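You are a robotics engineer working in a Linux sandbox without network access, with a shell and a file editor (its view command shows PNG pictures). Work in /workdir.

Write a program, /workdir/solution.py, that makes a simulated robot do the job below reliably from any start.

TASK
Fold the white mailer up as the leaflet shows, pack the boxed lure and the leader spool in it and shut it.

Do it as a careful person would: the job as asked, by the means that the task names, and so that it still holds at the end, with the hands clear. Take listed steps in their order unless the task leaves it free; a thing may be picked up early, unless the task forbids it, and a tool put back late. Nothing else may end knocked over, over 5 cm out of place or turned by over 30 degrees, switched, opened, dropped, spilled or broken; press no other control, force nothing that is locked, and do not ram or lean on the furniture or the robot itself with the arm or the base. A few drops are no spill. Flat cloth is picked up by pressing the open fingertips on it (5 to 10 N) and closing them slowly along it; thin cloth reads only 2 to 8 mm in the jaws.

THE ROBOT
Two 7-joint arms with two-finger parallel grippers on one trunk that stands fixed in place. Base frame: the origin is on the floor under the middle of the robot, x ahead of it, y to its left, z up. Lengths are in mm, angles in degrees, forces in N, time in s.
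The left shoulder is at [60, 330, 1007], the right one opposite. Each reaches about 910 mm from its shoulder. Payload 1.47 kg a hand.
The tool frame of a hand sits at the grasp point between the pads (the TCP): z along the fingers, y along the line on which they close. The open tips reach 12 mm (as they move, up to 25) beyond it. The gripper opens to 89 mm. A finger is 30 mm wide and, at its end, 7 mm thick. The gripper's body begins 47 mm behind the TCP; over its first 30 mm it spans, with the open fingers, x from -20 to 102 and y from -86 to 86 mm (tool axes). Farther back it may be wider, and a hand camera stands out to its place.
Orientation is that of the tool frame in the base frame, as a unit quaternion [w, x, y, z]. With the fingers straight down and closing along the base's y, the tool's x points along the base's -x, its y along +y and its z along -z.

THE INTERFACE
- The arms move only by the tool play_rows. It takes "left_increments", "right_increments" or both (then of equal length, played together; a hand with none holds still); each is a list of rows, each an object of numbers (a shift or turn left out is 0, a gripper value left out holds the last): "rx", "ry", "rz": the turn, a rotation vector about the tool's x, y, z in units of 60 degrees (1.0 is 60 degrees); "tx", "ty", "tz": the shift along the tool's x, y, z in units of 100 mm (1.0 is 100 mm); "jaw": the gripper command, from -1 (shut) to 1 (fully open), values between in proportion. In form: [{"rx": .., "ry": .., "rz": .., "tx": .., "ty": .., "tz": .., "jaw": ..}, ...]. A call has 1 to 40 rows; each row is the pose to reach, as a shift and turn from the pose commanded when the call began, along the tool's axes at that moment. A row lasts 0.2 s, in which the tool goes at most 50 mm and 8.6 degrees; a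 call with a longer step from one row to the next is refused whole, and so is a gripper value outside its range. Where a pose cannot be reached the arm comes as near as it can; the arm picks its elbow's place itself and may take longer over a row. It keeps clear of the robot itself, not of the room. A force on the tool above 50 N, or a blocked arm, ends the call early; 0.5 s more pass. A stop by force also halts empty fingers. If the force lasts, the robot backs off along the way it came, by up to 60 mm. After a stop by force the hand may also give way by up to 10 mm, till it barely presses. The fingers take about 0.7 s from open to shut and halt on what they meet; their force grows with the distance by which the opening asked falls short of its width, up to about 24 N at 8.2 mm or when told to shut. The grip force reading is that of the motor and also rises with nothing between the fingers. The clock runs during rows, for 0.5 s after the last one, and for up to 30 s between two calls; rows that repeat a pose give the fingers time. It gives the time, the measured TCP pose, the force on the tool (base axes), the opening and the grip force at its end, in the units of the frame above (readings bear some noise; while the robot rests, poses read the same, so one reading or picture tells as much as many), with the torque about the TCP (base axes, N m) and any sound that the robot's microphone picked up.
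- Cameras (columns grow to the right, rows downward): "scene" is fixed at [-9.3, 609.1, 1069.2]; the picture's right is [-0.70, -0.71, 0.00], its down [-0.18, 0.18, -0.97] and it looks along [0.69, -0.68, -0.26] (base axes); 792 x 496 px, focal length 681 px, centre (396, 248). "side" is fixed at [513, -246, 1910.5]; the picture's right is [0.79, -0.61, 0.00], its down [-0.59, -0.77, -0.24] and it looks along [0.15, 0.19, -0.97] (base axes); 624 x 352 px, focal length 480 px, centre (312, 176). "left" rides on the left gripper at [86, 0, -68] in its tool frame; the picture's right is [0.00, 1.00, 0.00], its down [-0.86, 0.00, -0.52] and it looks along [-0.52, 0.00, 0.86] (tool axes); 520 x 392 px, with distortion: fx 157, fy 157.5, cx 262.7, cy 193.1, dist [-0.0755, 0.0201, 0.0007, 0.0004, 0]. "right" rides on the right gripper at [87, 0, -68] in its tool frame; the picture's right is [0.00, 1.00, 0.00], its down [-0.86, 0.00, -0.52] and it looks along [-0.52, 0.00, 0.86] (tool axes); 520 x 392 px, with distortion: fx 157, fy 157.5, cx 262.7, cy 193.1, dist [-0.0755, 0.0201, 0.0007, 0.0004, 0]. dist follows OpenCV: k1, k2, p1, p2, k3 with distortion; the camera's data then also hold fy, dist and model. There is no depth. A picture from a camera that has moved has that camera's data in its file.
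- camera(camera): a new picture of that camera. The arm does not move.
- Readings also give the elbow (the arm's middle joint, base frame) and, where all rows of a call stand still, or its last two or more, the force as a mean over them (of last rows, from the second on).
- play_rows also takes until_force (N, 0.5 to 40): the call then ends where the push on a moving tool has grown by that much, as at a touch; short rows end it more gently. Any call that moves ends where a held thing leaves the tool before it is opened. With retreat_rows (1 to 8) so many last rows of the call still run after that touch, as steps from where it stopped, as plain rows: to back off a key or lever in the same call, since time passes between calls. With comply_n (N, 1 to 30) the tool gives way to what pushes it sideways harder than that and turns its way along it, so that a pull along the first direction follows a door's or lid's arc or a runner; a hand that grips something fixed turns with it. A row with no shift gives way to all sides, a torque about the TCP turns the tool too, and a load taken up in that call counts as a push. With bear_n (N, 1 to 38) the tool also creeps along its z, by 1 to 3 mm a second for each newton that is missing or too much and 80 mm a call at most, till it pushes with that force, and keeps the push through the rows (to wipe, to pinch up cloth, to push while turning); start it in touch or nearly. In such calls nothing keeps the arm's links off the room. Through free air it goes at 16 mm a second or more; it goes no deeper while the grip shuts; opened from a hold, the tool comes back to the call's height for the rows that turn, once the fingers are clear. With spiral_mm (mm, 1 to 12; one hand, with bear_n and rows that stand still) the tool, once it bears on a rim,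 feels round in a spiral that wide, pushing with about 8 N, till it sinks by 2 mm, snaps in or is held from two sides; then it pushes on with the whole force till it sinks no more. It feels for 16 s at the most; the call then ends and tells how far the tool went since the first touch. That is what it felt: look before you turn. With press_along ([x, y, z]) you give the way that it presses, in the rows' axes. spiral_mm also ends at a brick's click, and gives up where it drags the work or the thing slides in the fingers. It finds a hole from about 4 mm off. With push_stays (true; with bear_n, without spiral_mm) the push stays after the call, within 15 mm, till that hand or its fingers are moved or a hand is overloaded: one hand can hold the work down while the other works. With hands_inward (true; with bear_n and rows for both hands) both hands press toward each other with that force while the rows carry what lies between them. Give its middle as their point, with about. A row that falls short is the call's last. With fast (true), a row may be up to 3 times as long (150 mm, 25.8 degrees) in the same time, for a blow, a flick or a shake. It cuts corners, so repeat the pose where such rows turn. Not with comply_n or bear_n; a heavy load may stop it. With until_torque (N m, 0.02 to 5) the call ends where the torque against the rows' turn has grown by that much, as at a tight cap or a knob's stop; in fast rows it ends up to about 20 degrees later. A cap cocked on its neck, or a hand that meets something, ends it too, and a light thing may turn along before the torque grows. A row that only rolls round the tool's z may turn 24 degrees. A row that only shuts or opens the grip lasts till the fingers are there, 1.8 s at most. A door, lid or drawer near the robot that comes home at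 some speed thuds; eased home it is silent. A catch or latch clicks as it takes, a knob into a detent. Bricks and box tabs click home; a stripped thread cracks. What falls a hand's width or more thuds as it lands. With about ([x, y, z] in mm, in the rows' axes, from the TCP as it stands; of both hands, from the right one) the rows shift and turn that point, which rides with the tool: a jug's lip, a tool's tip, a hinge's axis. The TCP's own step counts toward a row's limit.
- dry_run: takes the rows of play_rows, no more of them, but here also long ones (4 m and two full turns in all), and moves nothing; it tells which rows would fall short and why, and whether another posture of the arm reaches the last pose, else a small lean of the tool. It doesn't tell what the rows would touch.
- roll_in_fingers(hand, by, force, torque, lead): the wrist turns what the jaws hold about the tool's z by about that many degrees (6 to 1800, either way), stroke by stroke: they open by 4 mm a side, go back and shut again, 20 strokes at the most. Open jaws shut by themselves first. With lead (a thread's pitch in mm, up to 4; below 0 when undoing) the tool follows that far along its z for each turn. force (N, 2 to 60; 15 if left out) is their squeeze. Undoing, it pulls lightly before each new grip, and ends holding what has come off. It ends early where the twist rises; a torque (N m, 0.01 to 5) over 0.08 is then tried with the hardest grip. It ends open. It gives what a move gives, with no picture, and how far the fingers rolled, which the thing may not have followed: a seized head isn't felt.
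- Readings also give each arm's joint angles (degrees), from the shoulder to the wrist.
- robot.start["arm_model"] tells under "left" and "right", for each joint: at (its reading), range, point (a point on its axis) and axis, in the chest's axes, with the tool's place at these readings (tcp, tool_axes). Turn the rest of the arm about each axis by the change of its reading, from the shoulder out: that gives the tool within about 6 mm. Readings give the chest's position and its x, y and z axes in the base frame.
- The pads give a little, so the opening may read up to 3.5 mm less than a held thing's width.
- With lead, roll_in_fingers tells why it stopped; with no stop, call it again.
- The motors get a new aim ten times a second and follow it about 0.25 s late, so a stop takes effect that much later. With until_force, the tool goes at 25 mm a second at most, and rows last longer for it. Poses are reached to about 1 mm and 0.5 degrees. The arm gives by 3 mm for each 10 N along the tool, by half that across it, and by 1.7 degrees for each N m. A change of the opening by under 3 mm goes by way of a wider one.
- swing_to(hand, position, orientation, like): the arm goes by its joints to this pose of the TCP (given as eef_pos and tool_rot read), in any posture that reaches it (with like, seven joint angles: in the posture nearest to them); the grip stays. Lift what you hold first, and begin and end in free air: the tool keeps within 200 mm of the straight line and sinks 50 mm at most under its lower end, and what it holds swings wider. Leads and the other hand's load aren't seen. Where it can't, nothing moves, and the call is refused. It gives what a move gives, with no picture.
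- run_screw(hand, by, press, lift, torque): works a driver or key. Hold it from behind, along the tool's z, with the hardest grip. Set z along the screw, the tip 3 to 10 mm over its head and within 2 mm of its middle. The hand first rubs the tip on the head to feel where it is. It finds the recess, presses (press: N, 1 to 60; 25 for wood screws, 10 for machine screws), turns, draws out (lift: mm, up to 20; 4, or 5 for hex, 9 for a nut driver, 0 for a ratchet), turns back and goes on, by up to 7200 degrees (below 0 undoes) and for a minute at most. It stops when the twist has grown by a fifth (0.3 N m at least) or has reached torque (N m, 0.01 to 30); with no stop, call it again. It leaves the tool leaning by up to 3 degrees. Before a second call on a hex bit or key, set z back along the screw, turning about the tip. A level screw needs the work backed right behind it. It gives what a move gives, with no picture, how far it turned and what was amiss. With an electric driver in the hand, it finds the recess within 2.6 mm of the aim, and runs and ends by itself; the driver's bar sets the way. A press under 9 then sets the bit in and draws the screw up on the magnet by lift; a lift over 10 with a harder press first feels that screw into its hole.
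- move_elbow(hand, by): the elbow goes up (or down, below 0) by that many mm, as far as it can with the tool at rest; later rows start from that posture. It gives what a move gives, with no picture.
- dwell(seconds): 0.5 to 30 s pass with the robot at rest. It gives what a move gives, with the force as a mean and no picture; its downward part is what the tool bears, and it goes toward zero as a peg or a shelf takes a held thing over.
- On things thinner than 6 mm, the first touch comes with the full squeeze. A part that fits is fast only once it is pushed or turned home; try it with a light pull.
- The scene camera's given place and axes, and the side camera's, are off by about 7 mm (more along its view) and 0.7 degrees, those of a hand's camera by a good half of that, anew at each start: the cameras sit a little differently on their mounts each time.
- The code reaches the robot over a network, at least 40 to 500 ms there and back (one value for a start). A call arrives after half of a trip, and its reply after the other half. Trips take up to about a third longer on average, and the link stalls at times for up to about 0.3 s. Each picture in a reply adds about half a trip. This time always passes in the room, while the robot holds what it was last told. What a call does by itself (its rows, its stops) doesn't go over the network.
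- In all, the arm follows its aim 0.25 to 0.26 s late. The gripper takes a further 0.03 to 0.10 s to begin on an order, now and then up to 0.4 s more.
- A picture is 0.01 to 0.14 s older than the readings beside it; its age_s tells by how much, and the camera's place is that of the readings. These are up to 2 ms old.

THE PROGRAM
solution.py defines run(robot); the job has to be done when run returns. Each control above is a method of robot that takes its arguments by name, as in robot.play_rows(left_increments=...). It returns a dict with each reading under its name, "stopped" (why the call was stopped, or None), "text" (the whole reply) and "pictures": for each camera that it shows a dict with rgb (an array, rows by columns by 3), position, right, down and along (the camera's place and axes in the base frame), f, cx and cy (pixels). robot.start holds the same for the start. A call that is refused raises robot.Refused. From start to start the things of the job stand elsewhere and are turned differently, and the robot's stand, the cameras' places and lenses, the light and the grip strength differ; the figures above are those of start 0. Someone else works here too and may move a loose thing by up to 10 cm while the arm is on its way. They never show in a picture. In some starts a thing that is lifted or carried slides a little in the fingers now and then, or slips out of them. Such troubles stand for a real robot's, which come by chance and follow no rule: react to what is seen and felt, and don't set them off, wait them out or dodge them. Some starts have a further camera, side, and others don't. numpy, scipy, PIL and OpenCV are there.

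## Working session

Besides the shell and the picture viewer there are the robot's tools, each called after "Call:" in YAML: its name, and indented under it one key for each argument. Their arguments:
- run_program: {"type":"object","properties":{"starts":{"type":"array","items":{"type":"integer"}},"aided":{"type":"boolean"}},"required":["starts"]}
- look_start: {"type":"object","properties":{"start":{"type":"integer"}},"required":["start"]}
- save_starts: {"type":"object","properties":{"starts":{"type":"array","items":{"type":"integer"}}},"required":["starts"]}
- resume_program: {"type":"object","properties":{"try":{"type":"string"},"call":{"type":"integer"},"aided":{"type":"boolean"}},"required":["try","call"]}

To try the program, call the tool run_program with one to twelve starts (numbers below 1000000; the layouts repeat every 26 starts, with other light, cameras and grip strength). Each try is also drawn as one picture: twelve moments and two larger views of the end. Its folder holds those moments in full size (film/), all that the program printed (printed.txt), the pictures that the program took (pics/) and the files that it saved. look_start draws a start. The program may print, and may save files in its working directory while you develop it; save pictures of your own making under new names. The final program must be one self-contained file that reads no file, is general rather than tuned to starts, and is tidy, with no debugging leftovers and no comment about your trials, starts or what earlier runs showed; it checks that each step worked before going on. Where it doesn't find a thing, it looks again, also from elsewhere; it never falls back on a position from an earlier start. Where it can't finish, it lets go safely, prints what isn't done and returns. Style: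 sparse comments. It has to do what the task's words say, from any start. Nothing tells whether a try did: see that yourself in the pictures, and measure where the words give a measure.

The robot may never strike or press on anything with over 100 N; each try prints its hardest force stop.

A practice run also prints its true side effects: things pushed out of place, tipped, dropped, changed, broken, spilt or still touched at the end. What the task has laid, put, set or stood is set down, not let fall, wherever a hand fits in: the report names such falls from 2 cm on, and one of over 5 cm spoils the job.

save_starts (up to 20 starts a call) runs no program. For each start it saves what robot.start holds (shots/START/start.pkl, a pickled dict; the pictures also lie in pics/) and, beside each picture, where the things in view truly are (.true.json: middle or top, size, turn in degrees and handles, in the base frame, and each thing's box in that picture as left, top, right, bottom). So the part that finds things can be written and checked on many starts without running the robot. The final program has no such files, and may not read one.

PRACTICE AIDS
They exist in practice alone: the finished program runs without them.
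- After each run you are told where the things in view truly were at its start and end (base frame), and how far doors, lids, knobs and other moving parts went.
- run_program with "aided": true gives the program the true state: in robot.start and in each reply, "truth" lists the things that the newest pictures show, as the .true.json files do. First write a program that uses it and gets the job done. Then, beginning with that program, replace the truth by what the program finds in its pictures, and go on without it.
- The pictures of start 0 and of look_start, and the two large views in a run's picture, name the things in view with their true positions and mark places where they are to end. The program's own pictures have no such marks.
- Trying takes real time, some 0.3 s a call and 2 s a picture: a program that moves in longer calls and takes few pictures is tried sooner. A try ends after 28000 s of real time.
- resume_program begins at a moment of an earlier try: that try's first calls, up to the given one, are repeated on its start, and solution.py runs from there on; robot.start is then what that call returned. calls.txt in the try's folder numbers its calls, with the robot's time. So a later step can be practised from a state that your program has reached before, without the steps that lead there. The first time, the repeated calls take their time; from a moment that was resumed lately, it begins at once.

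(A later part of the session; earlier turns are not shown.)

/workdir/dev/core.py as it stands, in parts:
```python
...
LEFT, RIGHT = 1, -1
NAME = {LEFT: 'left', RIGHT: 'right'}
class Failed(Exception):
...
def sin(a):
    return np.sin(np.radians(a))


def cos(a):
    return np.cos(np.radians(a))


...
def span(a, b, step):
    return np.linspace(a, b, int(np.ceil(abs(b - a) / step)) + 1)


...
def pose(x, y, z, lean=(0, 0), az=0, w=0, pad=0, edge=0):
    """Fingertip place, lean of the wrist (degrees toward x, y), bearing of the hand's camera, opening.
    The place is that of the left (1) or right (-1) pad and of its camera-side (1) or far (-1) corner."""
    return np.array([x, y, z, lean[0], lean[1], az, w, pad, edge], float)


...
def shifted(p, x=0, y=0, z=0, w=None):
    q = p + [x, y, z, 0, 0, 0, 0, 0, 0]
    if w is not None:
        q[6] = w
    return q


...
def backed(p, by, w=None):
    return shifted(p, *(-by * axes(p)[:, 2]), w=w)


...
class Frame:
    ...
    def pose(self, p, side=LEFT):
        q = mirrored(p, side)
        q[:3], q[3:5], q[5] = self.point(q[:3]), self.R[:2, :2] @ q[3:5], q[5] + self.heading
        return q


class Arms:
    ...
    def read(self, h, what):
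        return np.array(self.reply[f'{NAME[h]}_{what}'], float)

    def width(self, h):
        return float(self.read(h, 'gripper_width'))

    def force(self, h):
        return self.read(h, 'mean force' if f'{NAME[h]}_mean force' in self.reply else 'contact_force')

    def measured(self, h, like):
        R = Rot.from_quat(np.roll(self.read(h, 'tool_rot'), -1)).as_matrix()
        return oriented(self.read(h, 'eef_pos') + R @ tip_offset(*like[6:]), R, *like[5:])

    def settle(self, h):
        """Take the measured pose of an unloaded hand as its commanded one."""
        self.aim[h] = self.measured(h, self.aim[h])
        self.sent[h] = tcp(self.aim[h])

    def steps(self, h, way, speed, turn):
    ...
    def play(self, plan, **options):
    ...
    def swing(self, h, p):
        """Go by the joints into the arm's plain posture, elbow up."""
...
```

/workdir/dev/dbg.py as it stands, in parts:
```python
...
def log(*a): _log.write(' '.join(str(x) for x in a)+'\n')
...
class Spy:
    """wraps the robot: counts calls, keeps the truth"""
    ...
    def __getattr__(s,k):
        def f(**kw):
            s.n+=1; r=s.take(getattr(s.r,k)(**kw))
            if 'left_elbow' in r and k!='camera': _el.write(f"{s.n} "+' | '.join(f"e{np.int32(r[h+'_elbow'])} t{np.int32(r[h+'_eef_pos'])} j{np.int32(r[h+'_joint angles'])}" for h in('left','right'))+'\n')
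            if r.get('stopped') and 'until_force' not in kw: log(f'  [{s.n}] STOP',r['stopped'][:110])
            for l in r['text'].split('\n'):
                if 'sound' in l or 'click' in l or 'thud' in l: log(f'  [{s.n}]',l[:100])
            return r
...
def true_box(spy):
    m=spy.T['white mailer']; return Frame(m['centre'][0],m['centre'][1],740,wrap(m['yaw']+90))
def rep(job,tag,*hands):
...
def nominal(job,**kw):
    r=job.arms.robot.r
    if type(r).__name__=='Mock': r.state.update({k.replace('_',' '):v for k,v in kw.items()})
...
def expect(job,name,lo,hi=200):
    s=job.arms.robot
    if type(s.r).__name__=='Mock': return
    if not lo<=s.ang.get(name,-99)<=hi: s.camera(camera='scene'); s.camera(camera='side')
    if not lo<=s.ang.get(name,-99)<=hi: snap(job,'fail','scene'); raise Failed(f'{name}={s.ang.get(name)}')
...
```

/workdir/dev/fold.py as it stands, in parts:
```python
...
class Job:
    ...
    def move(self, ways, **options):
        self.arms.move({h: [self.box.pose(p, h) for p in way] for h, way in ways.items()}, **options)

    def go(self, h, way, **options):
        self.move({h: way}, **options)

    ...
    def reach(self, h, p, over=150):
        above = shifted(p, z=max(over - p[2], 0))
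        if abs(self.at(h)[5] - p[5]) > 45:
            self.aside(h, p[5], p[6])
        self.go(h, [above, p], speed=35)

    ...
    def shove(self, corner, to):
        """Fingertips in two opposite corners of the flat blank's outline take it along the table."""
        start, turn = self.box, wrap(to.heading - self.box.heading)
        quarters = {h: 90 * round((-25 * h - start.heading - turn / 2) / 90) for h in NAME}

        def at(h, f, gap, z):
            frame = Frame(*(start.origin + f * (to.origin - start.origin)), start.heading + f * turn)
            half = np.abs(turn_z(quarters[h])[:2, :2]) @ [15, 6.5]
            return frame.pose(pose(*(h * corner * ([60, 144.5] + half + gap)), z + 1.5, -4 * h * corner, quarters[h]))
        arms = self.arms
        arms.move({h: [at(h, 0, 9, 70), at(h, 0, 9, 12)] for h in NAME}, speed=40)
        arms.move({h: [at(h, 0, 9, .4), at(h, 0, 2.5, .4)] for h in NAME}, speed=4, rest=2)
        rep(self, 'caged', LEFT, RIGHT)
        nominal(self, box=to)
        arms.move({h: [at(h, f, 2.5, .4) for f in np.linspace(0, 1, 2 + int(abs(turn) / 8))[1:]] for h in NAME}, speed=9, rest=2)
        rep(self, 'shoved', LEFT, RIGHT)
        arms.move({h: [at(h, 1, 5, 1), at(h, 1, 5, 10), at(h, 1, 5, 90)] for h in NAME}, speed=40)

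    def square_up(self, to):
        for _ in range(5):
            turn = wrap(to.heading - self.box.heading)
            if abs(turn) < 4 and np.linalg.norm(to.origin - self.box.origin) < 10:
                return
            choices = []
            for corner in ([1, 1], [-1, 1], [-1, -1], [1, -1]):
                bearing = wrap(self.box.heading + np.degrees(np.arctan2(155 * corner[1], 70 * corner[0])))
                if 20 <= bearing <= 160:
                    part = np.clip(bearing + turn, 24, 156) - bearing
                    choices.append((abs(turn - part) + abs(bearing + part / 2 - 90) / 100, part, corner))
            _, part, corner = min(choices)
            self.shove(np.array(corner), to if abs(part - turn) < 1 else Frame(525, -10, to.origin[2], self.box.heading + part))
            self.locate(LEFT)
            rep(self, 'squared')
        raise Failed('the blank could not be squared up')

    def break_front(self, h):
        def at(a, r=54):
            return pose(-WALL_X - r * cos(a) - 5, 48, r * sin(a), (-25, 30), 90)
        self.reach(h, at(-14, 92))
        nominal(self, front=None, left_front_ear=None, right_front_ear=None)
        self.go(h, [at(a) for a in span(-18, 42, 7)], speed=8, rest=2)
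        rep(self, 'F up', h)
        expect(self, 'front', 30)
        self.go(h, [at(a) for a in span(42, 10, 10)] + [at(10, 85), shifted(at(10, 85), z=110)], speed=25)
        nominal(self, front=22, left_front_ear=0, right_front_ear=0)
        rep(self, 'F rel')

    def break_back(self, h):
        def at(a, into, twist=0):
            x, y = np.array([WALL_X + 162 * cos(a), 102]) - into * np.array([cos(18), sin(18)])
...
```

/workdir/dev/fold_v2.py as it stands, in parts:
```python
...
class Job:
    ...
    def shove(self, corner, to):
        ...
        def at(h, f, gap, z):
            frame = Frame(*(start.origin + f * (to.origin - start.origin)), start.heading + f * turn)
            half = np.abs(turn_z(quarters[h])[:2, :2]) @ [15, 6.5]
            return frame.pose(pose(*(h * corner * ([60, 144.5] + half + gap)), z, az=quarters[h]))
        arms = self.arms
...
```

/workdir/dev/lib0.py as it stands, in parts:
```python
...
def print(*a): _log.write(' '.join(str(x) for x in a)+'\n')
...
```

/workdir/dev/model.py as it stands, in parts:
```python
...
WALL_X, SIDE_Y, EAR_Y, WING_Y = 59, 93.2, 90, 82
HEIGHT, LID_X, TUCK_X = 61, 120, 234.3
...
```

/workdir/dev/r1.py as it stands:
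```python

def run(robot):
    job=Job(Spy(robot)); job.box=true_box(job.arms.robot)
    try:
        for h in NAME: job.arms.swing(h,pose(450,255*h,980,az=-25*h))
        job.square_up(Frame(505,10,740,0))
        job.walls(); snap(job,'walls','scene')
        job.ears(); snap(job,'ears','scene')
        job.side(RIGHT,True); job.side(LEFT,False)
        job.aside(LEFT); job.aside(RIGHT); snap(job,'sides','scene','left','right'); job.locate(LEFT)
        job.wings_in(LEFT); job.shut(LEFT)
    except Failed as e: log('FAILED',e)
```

Call:
run_program:
  starts: [23,13,20]
  aided: true

```text
start 23: the program ran to its end; ended at 55 s after 32 calls; force stops 0; side effects: mailer is still touched; picture: runs/030_start23/film.png
truly, at the start (base frame, mm): white mailer middle [572.0, 48.0, 741.0], turned -94.0 degrees; boxed lure middle [781.0, 262.0, 749.0], turned 99.0 degrees; white mailer inside top [576.0, 47.0, 743.0], turned -94.0 degrees; leader spool middle [652.0, -338.0, 748.0], turned 86.0 degrees; white mailer right inner wall middle [557.0, -143.0, 741.0], turned to 0.0 degrees (shut 90.0, open 0.0); white mailer right wall top middle [559.0, -110.0, 741.0], turned to 0.0 degrees (shut 90.0, open 0.0); white mailer right outer wall middle [562.0, -76.0, 741.0], turned to -0.0 degrees (shut 90.0, open 0.0); white mailer right back ear middle [651.0, -75.0, 741.0], turned to 0.0 degrees (shut 90.0, open 0.0); white mailer right front ear middle [475.0, -61.0, 741.0], turned to -0.0 degrees (shut 90.0, open 0.0); white mailer right lid wing middle [741.0, -70.0, 741.0], turned to 0.0 degrees (shut 90.0, open 0.0); white mailer back wall middle [661.0, 41.0, 741.0], turned to -0.0 degrees (shut 90.0, open 0.0); white mailer front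 wall middle [483.0, 55.0, 741.0], turned to 0.0 degrees (shut 90.0, open 0.0); white mailer lid middle [749.0, 34.0, 741.0], turned to -0.0 degrees (shut 90.0, open 0.0)
truly, at the end (base frame, mm): white mailer middle [517.0, 19.0, 741.0], turned -93.0 degrees; boxed lure middle [781.0, 262.0, 749.0], turned 99.0 degrees; white mailer inside top [521.0, 18.0, 743.0], turned -93.0 degrees; leader spool middle [652.0, -338.0, 748.0], turned 86.0 degrees; white mailer front wall middle [428.0, 23.0, 745.0], turned to 7.3 degrees (shut 90.0, open 0.0); white mailer left front ear middle [435.0, 139.0, 745.0], turned to 0.1 degrees (shut 90.0, open 0.0); white mailer back wall middle [606.0, 14.0, 742.0], turned to 0.0 degrees (shut 90.0, open 0.0); white mailer right outer wall middle [510.0, -105.0, 742.0], turned to 0.4 degrees (shut 90.0, open 0.0); white mailer right front ear middle [423.0, -93.0, 745.0], turned to 0.0 degrees (shut 90.0, open 0.0); white mailer right back ear middle [599.0, -102.0, 742.0], turned to 0.0 degrees (shut 90.0, open 0.0); white mailer right wall top middle [509.0, -139.0, 742.0], turned to -0.2 degrees (shut 90.0, open 0.0); white mailer left outer wall middle [523.0, 142.0, 742.0], turned to 0.1 degrees (shut 90.0, open 0.0); white mailer left back ear middle [611.0, 130.0, 742.0], turned to 0.2 degrees (shut 90.0, open 0.0); white mailer left wall top middle [525.0, 176.0, 742.0], turned to -0.0 degrees (shut 90.0, open 0.0); white mailer right inner wall middle [507.0, -172.0, 742.0], turned to 0.2 degrees (shut 90.0, open 0.0); white mailer lid middle [694.0, 9.0, 742.0], turned to -0.0 degrees (shut 90.0, open 0.0)
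truly, parts that move: white mailer right inner wall turns from 90 (shut) to 0 (open) degrees: 0 at the start, 0 to 0.2 on the way, 0.2 at the end; white mailer right wall top turns from 90 (shut) to 0 (open) degrees: 0 at the start, -0.2 to 0 on the way, -0.2 at the end; white mailer right outer wall turns from 90 (shut) to 0 (open) degrees: -0 at the start, -0 to 0.4 on the way, 0.4 at the end; white mailer right back ear turns from 90 (shut) to 0 (open) degrees: 0 at the start, 0 to 0 on the way, 0 at the end; white mailer right front ear turns from 90 (shut) to 0 (open) degrees: -0 at the start, -0 to -0 on the way, 0 at the end; white mailer right lid wing turns from 90 (shut) to 0 (open) degrees: 0 at the start, 0 to 0 on the way, 0 at the end; white mailer back wall turns from 90 (shut) to 0 (open) degrees: -0 at the start, -0 to -0 on the way, 0 at the end; white mailer front wall turns from 90 (shut) to 0 (open) degrees: 0 at the start, 0 to 7.3 on the way, 7.3 at the end

start 13: the program ran to its end; ended at 47 s after 27 calls; force stops 0; side effects: mailer is still touched; picture: runs/030_start13/film.png
truly, at the start (base frame, mm): white mailer middle [567.0, 23.0, 741.0], turned -93.0 degrees; boxed lure middle [791.0, 298.0, 749.0], turned -120.0 degrees; white mailer inside top [571.0, 23.0, 743.0], turned -93.0 degrees; leader spool middle [745.0, -188.0, 748.0], turned -41.0 degrees
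truly, at the end (base frame, mm): white mailer middle [516.0, 11.0, 741.0], turned -93.0 degrees; boxed lure middle [791.0, 298.0, 749.0], turned -120.0 degrees; white mailer inside top [520.0, 11.0, 743.0], turned -93.0 degrees; leader spool middle [745.0, -188.0, 748.0], turned -41.0 degrees; white mailer front wall middle [427.0, 17.0, 742.0], turned to 0.9 degrees (shut 90.0, open 0.0); white mailer left front ear middle [435.0, 132.0, 742.0], turned to 0.1 degrees (shut 90.0, open 0.0); white mailer back wall middle [605.0, 6.0, 742.0], turned to 0.0 degrees (shut 90.0, open 0.0); white mailer right outer wall middle [508.0, -112.0, 742.0], turned to 0.4 degrees (shut 90.0, open 0.0); white mailer right front ear middle [421.0, -99.0, 742.0], turned to 0.0 degrees (shut 90.0, open 0.0); white mailer right back ear middle [597.0, -110.0, 742.0], turned to 0.2 degrees (shut 90.0, open 0.0); white mailer right wall top middle [506.0, -146.0, 742.0], turned to 0.2 degrees (shut 90.0, open 0.0); white mailer left outer wall middle [523.0, 135.0, 741.0], turned to 0.0 degrees (shut 90.0, open 0.0); white mailer left back ear middle [611.0, 122.0, 742.0], turned to 0.1 degrees (shut 90.0, open 0.0); white mailer left wall top middle [525.0, 169.0, 742.0], turned to -0.0 degrees (shut 90.0, open 0.0); white mailer right inner wall middle [504.0, -179.0, 742.0], turned to 0.0 degrees (shut 90.0, open 0.0); white mailer lid middle [693.0, 1.0, 742.0], turned to -0.0 degrees (shut 90.0, open 0.0)
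truly, parts that move: white mailer left front ear turns from 90 (shut) to 0 (open) degrees: -0 at the start, -0 to 0.1 on the way, 0.1 at the end; white mailer left inner wall turns from 90 (shut) to 0 (open) degrees: 0 at the start, 0 to 0 on the way, -0 at the end; white mailer left wall top turns from 90 (shut) to 0 (open) degrees: 0 at the start, 0 to 0 on the way, -0 at the end; white mailer left outer wall turns from 90 (shut) to 0 (open) degrees: -0 at the start, -0 to -0 on the way, 0 at the end; white mailer front wall turns from 90 (shut) to 0 (open) degrees: 0 at the start, 0 to 0.9 on the way, 0.9 at the end; white mailer left back ear turns from 90 (shut) to 0 (open) degrees: 0 at the start, 0 to 0.1 on the way, 0.1 at the end; white mailer back wall turns from 90 (shut) to 0 (open) degrees: -0 at the start, -0 to -0 on the way, 0 at the end; white mailer left lid wing turns from 90 (shut) to 0 (open) degrees: 0 at the start, 0 to 0 on the way, 0 at the end

start 20: the program ran to its end; ended at 74 s after 27 calls; force stops 0; side effects: none; picture: runs/030_start20/film.png
truly, at the start (base frame, mm): white mailer middle [611.0, -12.0, 741.0], turned 61.0 degrees; boxed lure middle [760.0, 393.0, 749.0], turned -82.0 degrees; white mailer inside top [608.0, -10.0, 743.0], turned 61.0 degrees; leader spool middle [702.0, -333.0, 748.0], turned 72.0 degrees
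truly, at the end (base frame, mm): white mailer middle [516.0, 1.0, 742.0], turned -78.0 degrees; boxed lure middle [760.0, 393.0, 749.0], turned -82.0 degrees; white mailer inside top [520.0, 2.0, 743.0], turned -78.0 degrees; leader spool middle [702.0, -333.0, 748.0], turned 72.0 degrees; white mailer right front ear middle [453.0, -131.0, 742.0], turned to -0.0 degrees (shut 90.0, open 0.0); white mailer left back ear middle [578.0, 133.0, 742.0], turned to -0.0 degrees (shut 90.0, open 0.0); white mailer left lid wing middle [669.0, 140.0, 742.0], turned to 0.0 degrees (shut 90.0, open 0.0); white mailer left wall top middle [483.0, 155.0, 742.0], turned to -0.2 degrees (shut 90.0, open 0.0); white mailer left outer wall middle [490.0, 122.0, 742.0], turned to 0.3 degrees (shut 90.0, open 0.0); white mailer left inner wall middle [476.0, 188.0, 742.0], turned to -0.3 degrees (shut 90.0, open 0.0); white mailer right outer wall middle [541.0, -120.0, 742.0], turned to 0.0 degrees (shut 90.0, open 0.0); white mailer right wall top middle [548.0, -154.0, 742.0], turned to 0.4 degrees (shut 90.0, open 0.0); white mailer front wall middle [428.0, -18.0, 742.0], turned to -0.0 degrees (shut 90.0, open 0.0); white mailer right inner wall middle [555.0, -186.0, 742.0], turned to -0.0 degrees (shut 90.0, open 0.0); white mailer back wall middle [603.0, 19.0, 742.0], turned to -0.0 degrees (shut 90.0, open 0.0); white mailer lid middle [689.0, 38.0, 741.0], turned to 0.0 degrees (shut 90.0, open 0.0)
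truly, parts that move: white mailer right lid wing turns from 90 (shut) to 0 (open) degrees: 0 at the start, 0 to 0.3 on the way, 0.3 at the end; white mailer tuck flap turns from 90 (shut) to 0 (open) degrees: -0 at the start, -0 to -0 on the way, -0 at the end; white mailer lid turns from 90 (shut) to 0 (open) degrees: -0 at the start, -0 to 0.1 on the way, 0 at the end; white mailer right back ear turns from 90 (shut) to 0 (open) degrees: 0 at the start, 0 to 0.3 on the way, 0.2 at the end; white mailer back wall turns from 90 (shut) to 0 (open) degrees: -0 at the start, -0 to 0.1 on the way, -0 at the end; white mailer right wall top turns from 90 (shut) to 0 (open) degrees: 0 at the start, 0 to 0.4 on the way, 0.4 at the end; white mailer right outer wall turns from 90 (shut) to 0 (open) degrees: -0 at the start, -0 to 0.2 on the way, 0 at the end; white mailer left lid wing turns from 90 (shut) to 0 (open) degrees: 0 at the start, 0 to 0 on the way, 0 at the end
```

```bash
cd /workdir; ./lg 100 23; ./lg 12 13; ./lg 14 20
```

```text
== runs/030_start23
[4] caged: lF[ 0.3 -0.2  0. ] w0 rF[-0.2 -0.   0.3] w0 M[572, 48, 741, -4, 0]
[5] shoved: lF[1.3 1.8 4.6] w0 rF[ 0.7 -0.2  3.4] w0 M[525, 25, 742, -4, 0]
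[7] squared:
[9] caged: lF[0.1 0.1 0.2] w0 rF[-0.1  0.1  0. ] w0
[10] shoved: lF[0.7 1.9 4.2] w0 rF[ 0.5 -1.2  0.1] w0 M[514, 19, 742, -2, 0]
[12] squared:
[14] caged: lF[ 0.2  0.1 -0. ] w0 rF[-0.1 -0.1  0.1] w0
[15] shoved: lF[1.  1.5 3.6] w0 rF[ 0.6 -1.4  0.3] w0 M[510, 19, 742, -1, 0]
[17] squared:
[27] hold: rF[-3.  -1.6 20.3] w58
[29] F up: lF[-0.7  0.5 -0.2] w0 F=7 M[517, 19, 741, -3, 0]
FAILED front=7.3
== runs/030_start13
[4] caged: lF[-0.7  1.1  2.3] w0 rF[ 0.1 -0.   0.3] w0 M[567, 23, 741, -3, 0]
[5] shoved: lF[2.4 1.  5.7] w0 rF[ 0.2 -0.1  2.3] w0 M[518, 12, 742, -4, 0]
[7] squared: M[516, 14, 742, -4, 0]
[9] caged: lF[-0.1 -0.1  0.3] w0 rF[-0.1  0.1 -0. ] w0
[10] shoved: lF[1.3 0.7 3.4] w0 rF[-0.1  0.1  0.1] w0 M[512, 11, 742, -2, 0]
[12] squared:
[22] hold: rF[-3.9 -2.2 21.6] w58
[24] F up: lF[-0.3 -0.2 -0.1] w0 M[516, 11, 741, -3, 0]
FAILED front=0.9
== runs/030_start20
[7] squared:
[9] caged: lF[-0.   0.3 -0.3] w0 rF[ 0.  -0.4  0. ] w0
[10] shoved: lF[0.3 1.1 3.7] w0 rF[-0.2  0.1 -0. ] w0 lo=-2 M[550, -22, 742, 102, 0]
[12] squared:
[14] caged: lF[-0.1  0.2  0.2] w0 rF[-0.1 -0.2  0.1] w0
[15] shoved: lF[ 0.4 -0.9  2.9] w0 rF[ 0.2 -0.1 -0.2] w0 M[533, -16, 742, 94, 0]
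[17] squared:
[19] caged: lF[-0.3  0.1  0.2] w0 rF[ 0.1 -0.3  0.1] w0
[20] shoved: lF[1.1 1.8 5. ] w0 rF[-0.   0.2  0.2] w0 li=-0 lt=-0 lo=0 M[541, -13, 742, 28, 0]
[22] squared:
[24] caged: lF[-0.1  0.1  0. ] w0 rF[ 0.1 -0.2 -0.1] w0
[25] shoved: lF[0.7 0.4 3.1] w0 rF[-0.1 -2.6  5.6] w0 M[516, 1, 742, 12, 0]
[27] squared:
FAILED the blank could not be squared up
```

```bash
cd /workdir/dev; cat > e8.py <<'E'

def run(robot):
    job=Job(Spy(robot)); job.box=true_box(job.arms.robot); A=job.arms
    def d(tag,h=LEFT):
        log(tag,(A.measured(h,A.aim[h])-A.aim[h])[:3],'F',A.force(h),'w',A.width(h))
    for h in NAME: A.swing(h,pose(450,255*h,980,az=-25*h))
    for az,lean,sp,rot in ((0,(0,0),14,-60),(0,(0,0),14,0),(90,(0,0),14,0),(0,(0,0),6,-60),(0,(0,-8),14,-60)):
        P=lambda x,y,z,a=0:pose(x,y,740+z+(1 if lean[1] else 0),lean,az+a)
        A.go(LEFT,[P(600,400,60),P(600,400,10)],speed=35); A.go(LEFT,[P(600,400,-1.3)],speed=4,rest=2); d(f'--- {az} {lean} {sp} {rot}')
        for x,y,a in ((680,350,rot/2),(760,300,rot),(680,350,rot/2),(600,400,0)):
            try: A.go(LEFT,[P(x,y,-1.3,a)],speed=sp); d(f'{x}')
            except Failed as e: d('fail'); break
        A.go(LEFT,[shifted(A.aim[LEFT],z=40)])
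E
./mk fold.py e8.py
```

```text
(no output)
```

Call:
run_program:
  starts: [16]

```text
start 16: the program crashed; ended at 0 s after 0 calls; force stops 0; side effects: none; picture: runs/031_start16/film.png
truly, at the start (base frame, mm): white mailer middle [580.0, -58.0, 741.0], turned -114.0 degrees; boxed lure middle [816.0, 292.0, 749.0], turned -82.0 degrees; white mailer inside top [584.0, -60.0, 743.0], turned -114.0 degrees; leader spool middle [720.0, -406.0, 748.0], turned 177.0 degrees
truly, at the end (base frame, mm): white mailer middle [580.0, -58.0, 741.0], turned -114.0 degrees; boxed lure middle [816.0, 292.0, 749.0], turned -82.0 degrees; white mailer inside top [584.0, -60.0, 743.0], turned -114.0 degrees; leader spool middle [720.0, -406.0, 748.0], turned 177.0 degrees
Traceback (most recent call last):
  File "solution.py", line 698, in run
    job=Job(Spy(robot)); job.box=true_box(job.arms.robot); A=job.arms
                                 ~~~~~~~~^^^^^^^^^^^^^^^^
  File "solution.py", line 306, in true_box
    m=spy.T['white mailer']; return Frame(m['centre'][0],m['centre'][1],740,wrap(m['yaw']+90))
      ~~~~~^^^^^^^^^^^^^^^^
KeyError: 'white mailer'
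```

```bash
cd /workdir; ./lg 60
```

```text
== runs/031_start16
  File "solution.py", line 698, in run
    job=Job(Spy(robot)); job.box=true_box(job.arms.robot); A=job.arms
                                 ~~~~~~~~^^^^^^^^^^^^^^^^
  File "solution.py", line 306, in true_box
```

Call:
run_program:
  starts: [16]
  aided: true

```text
start 16: the program ran to its end; ended at 92 s after 37 calls; force stops 0; side effects: none; picture: runs/032_start16/film.png
truly, at the start (base frame, mm): white mailer middle [580.0, -58.0, 741.0], turned -114.0 degrees; boxed lure middle [816.0, 292.0, 749.0], turned -82.0 degrees; white mailer inside top [584.0, -60.0, 743.0], turned -114.0 degrees; leader spool middle [720.0, -406.0, 748.0], turned 177.0 degrees
truly, at the end (base frame, mm): white mailer middle [580.0, -58.0, 741.0], turned -114.0 degrees; boxed lure middle [816.0, 292.0, 749.0], turned -82.0 degrees; white mailer inside top [584.0, -60.0, 743.0], turned -114.0 degrees; leader spool middle [720.0, -406.0, 748.0], turned 177.0 degrees; teal t-shirt middle [819.0, 505.0, 751.0]; white mailer right inner wall middle [501.0, -232.0, 741.0], turned to 0.0 degrees (shut 90.0, open 0.0); white mailer right wall top middle [515.0, -202.0, 741.0], turned to 0.0 degrees (shut 90.0, open 0.0); white mailer right outer wall middle [529.0, -171.0, 741.0], turned to -0.0 degrees (shut 90.0, open 0.0); white mailer right front ear middle [452.0, -127.0, 741.0], turned to -0.0 degrees (shut 90.0, open 0.0); white mailer left inner wall middle [659.0, 116.0, 741.0], turned to 0.0 degrees (shut 90.0, open 0.0); white mailer right back ear middle [612.0, -200.0, 741.0], turned to 0.0 degrees (shut 90.0, open 0.0); white mailer left wall top middle [645.0, 86.0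, 741.0], turned to 0.0 degrees (shut 90.0, open 0.0); white mailer left front ear middle [548.0, 84.0, 741.0], turned to -0.0 degrees (shut 90.0, open 0.0); white mailer front wall middle [499.0, -21.0, 741.0], turned to 0.0 degrees (shut 90.0, open 0.0); white mailer left outer wall middle [631.0, 55.0, 741.0], turned to -0.0 degrees (shut 90.0, open 0.0); white mailer right lid wing middle [699.0, -227.0, 741.0], turned to 0.0 degrees (shut 90.0, open 0.0)
truly, parts that move: white mailer left front ear turns from 90 (shut) to 0 (open) degrees: -0 at the start, -0 to -0 on the way, -0 at the end; white mailer left inner wall turns from 90 (shut) to 0 (open) degrees: 0 at the start, 0 to 0 on the way, 0 at the end; white mailer left wall top turns from 90 (shut) to 0 (open) degrees: 0 at the start, 0 to 0 on the way, 0 at the end; white mailer left outer wall turns from 90 (shut) to 0 (open) degrees: -0 at the start, -0 to -0 on the way, -0 at the end; white mailer front wall turns from 90 (shut) to 0 (open) degrees: 0 at the start, 0 to 0 on the way, 0 at the end; white mailer left back ear turns from 90 (shut) to 0 (open) degrees: 0 at the start, 0 to 0 on the way, 0 at the end; white mailer right inner wall turns from 90 (shut) to 0 (open) degrees: 0 at the start, 0 to 0 on the way, 0 at the end; white mailer right wall top turns from 90 (shut) to 0 (open) degrees: 0 at the start, 0 to 0 on the way, 0 at the end
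```

```bash
cd /workdir; ./lg 60
```

```text
== runs/032_start16
--- 0 (0, 0) 14 -60 [0.2 0.8 1. ] F [-0.6  0.   2. ] w 0.0
680 [-1.2  1.4  1. ] F [-2.9  1.3  6.1] w 0.0
760 [ 0.7 -1.1  1.1] F [-0.4  0.3  3.1] w 0.0
680 [0.  0.5 1.1] F [ 0.3 -0.1  2.3] w 0.0
600 [ 0.1 -0.5  1.1] F [ 2.  -0.2  2.9] w 0.0
--- 0 (0, 0) 14 0 [-0.2 -0.   1.2] F [-1.5  0.1  3.2] w 0.0
680 [-0.3  0.5  0.9] F [-2.6  1.3  5.2] w 0.0
760 [0.4 0.1 0.9] F [-3.4  1.5  8. ] w 0.0
680 [0.4 0.6 1.1] F [ 2.4 -1.5  3.9] w 0.0
600 [0.2 1.2 0.8] F [ 3.2 -1.9  4.6] w 0.0
--- 90 (0, 0) 14 0 [0.6 0.1 1.3] F [-0.3 -0.1  2.4] w 0.0
680 [ 0.5 -0.6  1.2] F [-1.7  1.2  3.9] w 0.0
760 [-0.3 -1.1  1. ] F [-1.4  0.3  2.9] w 0.0
680 [ 1.6 -0.3  1.3] F [ 1.9 -1.2  3.2] w 0.0
600 [ 1.2 -1.1  0.9] F [-0.3 -0.1  0.8] w 0.0
--- 0 (0, 0) 6 -60 [1.3 0.2 1. ] F [-1.6  0.3  3.5] w 0.0
680 [ 1.  -0.1  1.2] F [-2.9  1.6  6. ] w 0.0
760 [-0.2  0.1  1.3] F [-2.2  1.4  5.1] w 0.0
680 [ 0.9 -1.   1.2] F [ 2.8 -1.8  5.6] w 0.0
600 [ 0.6 -0.6  1.1] F [ 2.1 -1.3  4.1] w 0.0
--- 0 (0, -8) 14 -60 [ 1.3 -0.1  0.6] F [-0.8  0.2  0.8] w 0.0
680 [1.5 0.2 1.7] F [-2.7  1.   4.7] w 0.0
760 [-1.8 -1.1  1.8] F [-3.1  2.2  6.6] w 0.0
680 [ 0.2 -1.   1.4] F [ 1.  -1.9  4.8] w 0.0
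600 [1.5 0.2 0.5] F [ 1.6 -1.3  4. ] w 0.0
```

```bash
cd /workdir; python3 -c "
import cv2,numpy as np
a=cv2.imread('runs/029_start20/film/11_17s.png'); print(a.shape)
b=cv2.imread('shots/20/pics/000_side.png'); h=b.shape[0]
a=cv2.resize(a,(int(a.shape[1]*h/a.shape[0]),h)); cv2.imwrite('pics/a.png',np.hstack([a,b]))"
```

```text
(400, 640, 3)
```

View /workdir/pics/a.png

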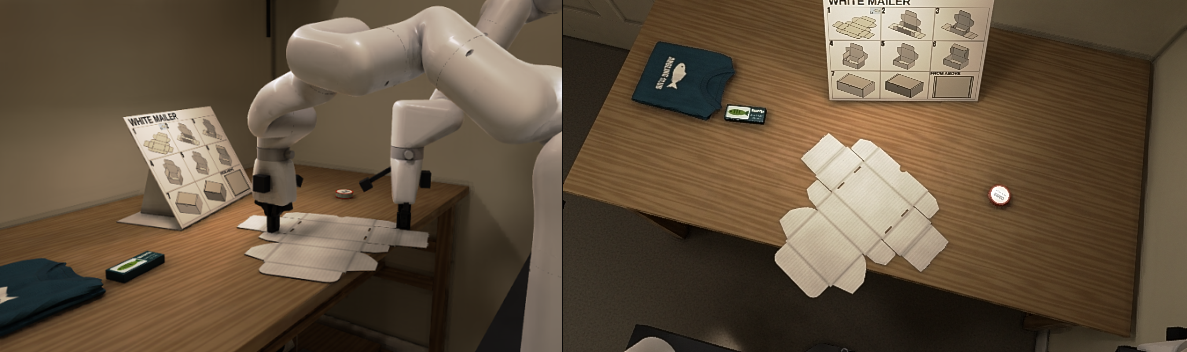

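```bash
cd /workdir/dev; python3 - <<'E'
import re
s=open('fold.py').read()
def r(a,b):
    global s
    assert a in s,a; s=s.replace(a,b)
def sub(name,new):
    global s
    m=re.search(r'    def %s\(.*?(?=\n    def |\Z)'%name,s,re.S); s=s[:m.start()]+new.strip('\n')+'\n'+s[m.end():]
r("z + 1.5, -4 * h * corner, quarters[h]))","z, az=quarters[h]))")
s=s.replace(", .4)",", -1.5)")
r("arms.move({h: [at(h, f, 2.5, -1.5) for f in np.linspace(0, 1, 2 + int(abs(turn) / 8))[1:]] for h in NAME}, speed=9, rest=2)",
  "arms.touch({h: [at(h, f, 2.5, -1.5) for f in np.linspace(0, 1, 20)[1:]] for h in NAME}, 16, 30)")
r("arms.move({h: [at(h, 1, 5, 1), at(h, 1, 5, 10), at(h, 1, 5, 90)] for h in NAME}, speed=40)","arms.move({h: [shifted(arms.aim[h], z=z) for z in (4, 12, 90)] for h in NAME}, speed=40)")
r("Frame(525, -10, to","Frame(540, -10, to")
sub('break_front','''
    def break_front(self, h):
        def at(a, into):
            p = pose(-WALL_X - HEIGHT * cos(a) - 7.5 + into, 48, HEIGHT * sin(a), (-32, 12), 90)
            return backed(p, -14)
        self.reach(h, at(0, -16))
        nominal(self, front=None, left_front_ear=None, right_front_ear=None)
        self.go(h, [at(0, 3)] + [at(a, 4) for a in span(5, 50, 6)], speed=6, rest=2)
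        rep(self, 'F up', h)
        expect(self, 'front', 30)
        self.go(h, [at(a, 0) for a in span(50, 22, 10)] + [at(22, -25), shifted(at(22, -25), z=110)], speed=25)
        nominal(self, front=22, left_front_ear=0, right_front_ear=0)
        rep(self, 'F rel')
''')
open('fold.py','w').write(s)
s=open('core.py').read()
sub('touch','''
    def touch(self, ways, force, speed=4):
        """Follow the ways until the push has grown by the force; tells whether it did."""
        plan = {h: self.steps(h, way, speed, 8) for h, way in ways.items()}
        n = min(max(map(len, plan.values())), 40)
        why = self.play({h: (s + s[-1:] * n)[:n] for h, s in plan.items()}, until_force=force)
        if why:
            for h in ways:
                self.settle(h)
            if 'out of reach' in why:
                raise Failed(why)
        return bool(why)
''')
open('core.py','w').write(s)
s=open('dbg.py').read()
r("if r.get('stopped') and 'until_force' not in kw:","if r.get('stopped'):")
open('dbg.py','w').write(s)
E
./mk fold.py shut.py r1.py; python3 mock.py "(505,10,740,0)" | head -4
```

```text
F up: l.j7=-87 l.sing=9 l.link-table=11
F rel: l.j7=-79 l.sing=9
B push: l.j7=2 l.sing=10 l.stretch=42
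hold: r.link-table=11
```

Call:
run_program:
  starts: [23,20]
  aided: true

```text
start 23: the program ran to its end; ended at 42 s after 22 calls; force stops 0; side effects: mailer is still touched; picture: runs/033_start23/film.png
truly, at the start (base frame, mm): white mailer middle [572.0, 48.0, 741.0], turned -94.0 degrees; boxed lure middle [781.0, 262.0, 749.0], turned 99.0 degrees; white mailer inside top [576.0, 47.0, 743.0], turned -94.0 degrees; leader spool middle [652.0, -338.0, 748.0], turned 86.0 degrees; white mailer right inner wall middle [557.0, -143.0, 741.0], turned to 0.0 degrees (shut 90.0, open 0.0); white mailer right wall top middle [559.0, -110.0, 741.0], turned to 0.0 degrees (shut 90.0, open 0.0); white mailer right outer wall middle [562.0, -76.0, 741.0], turned to -0.0 degrees (shut 90.0, open 0.0); white mailer right back ear middle [651.0, -75.0, 741.0], turned to 0.0 degrees (shut 90.0, open 0.0); white mailer right front ear middle [475.0, -61.0, 741.0], turned to -0.0 degrees (shut 90.0, open 0.0); white mailer right lid wing middle [741.0, -70.0, 741.0], turned to 0.0 degrees (shut 90.0, open 0.0); white mailer back wall middle [661.0, 41.0, 741.0], turned to -0.0 degrees (shut 90.0, open 0.0); white mailer front wall middle [483.0, 55.0, 741.0], turned to 0.0 degrees (shut 90.0, open 0.0); white mailer lid middle [749.0, 34.0, 741.0], turned to -0.0 degrees (shut 90.0, open 0.0)
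truly, at the end (base frame, mm): white mailer middle [516.0, 9.0, 741.0], turned -94.0 degrees; boxed lure middle [781.0, 262.0, 749.0], turned 99.0 degrees; white mailer inside top [520.0, 9.0, 743.0], turned -94.0 degrees; leader spool middle [652.0, -338.0, 748.0], turned 86.0 degrees; white mailer front wall middle [427.0, 15.0, 741.0], turned to -0.0 degrees (shut 90.0, open 0.0); white mailer left front ear middle [435.0, 130.0, 742.0], turned to 0.2 degrees (shut 90.0, open 0.0); white mailer back wall middle [606.0, 3.0, 741.0], turned to 0.0 degrees (shut 90.0, open 0.0); white mailer right outer wall middle [508.0, -115.0, 742.0], turned to 0.4 degrees (shut 90.0, open 0.0); white mailer right front ear middle [421.0, -101.0, 742.0], turned to 0.2 degrees (shut 90.0, open 0.0); white mailer right back ear middle [597.0, -113.0, 742.0], turned to 0.2 degrees (shut 90.0, open 0.0); white mailer right wall top middle [506.0, -149.0, 742.0], turned to 0.0 degrees (shut 90.0, open 0.0); white mailer left outer wall middle [524.0, 133.0, 742.0], turned to 0.1 degrees (shut 90.0, open 0.0); white mailer left back ear middle [611.0, 119.0, 742.0], turned to 0.0 degrees (shut 90.0, open 0.0); white mailer left wall top middle [526.0, 166.0, 742.0], turned to -0.0 degrees (shut 90.0, open 0.0); white mailer right inner wall middle [504.0, -182.0, 742.0], turned to 0.0 degrees (shut 90.0, open 0.0); white mailer lid middle [693.0, -2.0, 742.0], turned to 0.0 degrees (shut 90.0, open 0.0)
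truly, parts that move: white mailer right inner wall turns from 90 (shut) to 0 (open) degrees: 0 at the start, 0 to 0 on the way, 0 at the end; white mailer right wall top turns from 90 (shut) to 0 (open) degrees: 0 at the start, 0 to 0 on the way, 0 at the end; white mailer right outer wall turns from 90 (shut) to 0 (open) degrees: -0 at the start, -0 to 0.4 on the way, 0.4 at the end; white mailer right back ear turns from 90 (shut) to 0 (open) degrees: 0 at the start, 0 to 0.2 on the way, 0.2 at the end; white mailer right front ear turns from 90 (shut) to 0 (open) degrees: -0 at the start, -0 to 0.2 on the way, 0.2 at the end; white mailer right lid wing turns from 90 (shut) to 0 (open) degrees: 0 at the start, 0 to 0 on the way, 0 at the end; white mailer back wall turns from 90 (shut) to 0 (open) degrees: -0 at the start, -0 to -0 on the way, 0 at the end; white mailer front wall turns from 90 (shut) to 0 (open) degrees: 0 at the start, -0.1 to 0 on the way, -0 at the end

start 20: the program ran to its end; ended at 63 s after 27 calls; force stops 0; side effects: none; picture: runs/033_start20/film.png
truly, at the start (base frame, mm): white mailer middle [611.0, -12.0, 741.0], turned 61.0 degrees; boxed lure middle [760.0, 393.0, 749.0], turned -82.0 degrees; white mailer inside top [608.0, -10.0, 743.0], turned 61.0 degrees; leader spool middle [702.0, -333.0, 748.0], turned 72.0 degrees
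truly, at the end (base frame, mm): white mailer middle [520.0, -1.0, 742.0], turned -45.0 degrees; boxed lure middle [760.0, 393.0, 749.0], turned -82.0 degrees; white mailer inside top [523.0, 2.0, 743.0], turned -45.0 degrees; leader spool middle [702.0, -333.0, 748.0], turned 72.0 degrees; white mailer right front ear middle [540.0, -145.0, 742.0], turned to 0.0 degrees (shut 90.0, open 0.0); white mailer left back ear middle [501.0, 144.0, 742.0], turned to 0.0 degrees (shut 90.0, open 0.0); white mailer left wall top middle [409.0, 111.0, 742.0], turned to 0.1 degrees (shut 90.0, open 0.0); white mailer left inner wall middle [385.0, 135.0, 742.0], turned to 0.0 degrees (shut 90.0, open 0.0); white mailer left outer wall middle [433.0, 87.0, 742.0], turned to 0.0 degrees (shut 90.0, open 0.0); white mailer right wall top middle [632.0, -112.0, 742.0], turned to 0.0 degrees (shut 90.0, open 0.0); white mailer right outer wall middle [608.0, -89.0, 742.0], turned to 0.0 degrees (shut 90.0, open 0.0); white mailer right inner wall middle [655.0, -136.0, 742.0], turned to 0.0 degrees (shut 90.0, open 0.0); white mailer left lid wing middle [573.0, 199.0, 742.0], turned to 0.0 degrees (shut 90.0, open 0.0); white mailer front wall middle [457.0, -64.0, 742.0], turned to -0.0 degrees (shut 90.0, open 0.0); white mailer back wall middle [584.0, 63.0, 741.0], turned to 0.0 degrees (shut 90.0, open 0.0); white mailer left front ear middle [376.0, 19.0, 742.0], turned to 0.0 degrees (shut 90.0, open 0.0)
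truly, parts that move: white mailer right lid wing turns from 90 (shut) to 0 (open) degrees: 0 at the start, 0 to 0 on the way, 0 at the end; white mailer tuck flap turns from 90 (shut) to 0 (open) degrees: -0 at the start, -0 to -0 on the way, -0 at the end; white mailer lid turns from 90 (shut) to 0 (open) degrees: -0 at the start, -0 to -0 on the way, -0 at the end; white mailer right back ear turns from 90 (shut) to 0 (open) degrees: 0 at the start, 0 to 0.1 on the way, 0.1 at the end; white mailer back wall turns from 90 (shut) to 0 (open) degrees: -0 at the start, -0 to -0 on the way, 0 at the end; white mailer right wall top turns from 90 (shut) to 0 (open) degrees: 0 at the start, 0 to 0 on the way, 0 at the end; white mailer right outer wall turns from 90 (shut) to 0 (open) degrees: -0 at the start, -0 to -0 on the way, 0 at the end; white mailer left lid wing turns from 90 (shut) to 0 (open) degrees: 0 at the start, 0 to 0 on the way, 0 at the end
```

```bash
cd /workdir; ./lg 100 23; ./lg 200 20 | head -24; ./lg 6 20
```

```text
== runs/033_start23
[4] caged: lF[-0.7  1.2  2.5] w0 rF[ 0.6 -1.2  2.5] w0 M[572, 48, 741, -4, 0]
[5] shoved: lF[0.8 1.8 2.7] w0 rF[ 1.8 -0.5  2.6] w0 M[510, 10, 742, -1, 0]
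[7] squared: M[508, 10, 742, -1, 0]
[17] hold: rF[-3.2 -1.2 20.9] w58
[19] F up: lF[-0.  -0.1 -0.1] w0 M[516, 9, 741, -4, 0]
FAILED front=-0.0
== runs/033_start20
[4] caged: lF[ 1.4 -2.1  4. ] w0 rF[-1.4  0.7  2. ] w0 M[611, -12, 741, 151, 0]
[5] shoved: lF[ 1.3 -1.   3.4] w0 rF[-0.   0.2 -0.1] w0 M[543, -10, 742, 90, 0]
[7] squared: M[541, -11, 742, 90, 0]
[9] caged: lF[-0.1 -0.  -0.3] w0 rF[-1.3 -0.3  2.4] w0
  [10] STOP stopped in row 9 (left hand): the force on the tool changed by as much as was asked; the commanded pose now li
[10] shoved: lF[-0.3  1.   2.6] w0 rF[-0.5  2.2  2.8] w0 M[524, -4, 742, 52, 0]
[12] squared:
[14] caged: lF[3.2 3.  7.5] w0 rF[-1.7 -1.7  4.1] w0
  [15] STOP stopped in row 2 (left hand): the force on the tool changed by as much as was asked; the commanded pose now li
[15] shoved: lF[-0.3  0.2  1. ] w0 rF[-1.9  0.5  4.1] w0 M[522, -3, 742, 50, 0]
[17] squared:
[19] caged: lF[1.1 0.7 2.3] w0 rF[-3.2 -0.8  6.1] w0
  [20] STOP stopped in row 2 (left hand): the force on the tool changed by as much as was asked; the commanded pose now li
[20] shoved: lF[ 1.9 -0.4  3.2] w0 rF[-0.1 -0.1 -0.2] w0 M[522, -2, 742, 48, 0]
[22] squared:
[24] caged: lF[2.3 1.8 5.6] w0 rF[-1.1 -0.2  2.3] w0
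  [25] STOP stopped in row 3 (left hand): the force on the tool changed by as much as was asked; the commanded pose now li
[25] shoved: lF[ 2.  -0.4  3.3] w0 rF[-1.1  0.8  3.5] w0 M[520, -1, 742, 45, 0]
[27] squared:
FAILED the blank could not be squared up
== runs/033_start20
[22] squared:
[24] caged: lF[2.3 1.8 5.6] w0 rF[-1.1 -0.2  2.3] w0
  [25] STOP stopped in row 3 (left hand): the force on the tool changed by as much as was asked; the commanded pose now li
[25] shoved: lF[ 2.  -0.4  3.3] w0 rF[-1.1  0.8  3.5] w0 M[520, -1, 742, 45, 0]
[27] squared:
FAILED the blank could not be squared up
```

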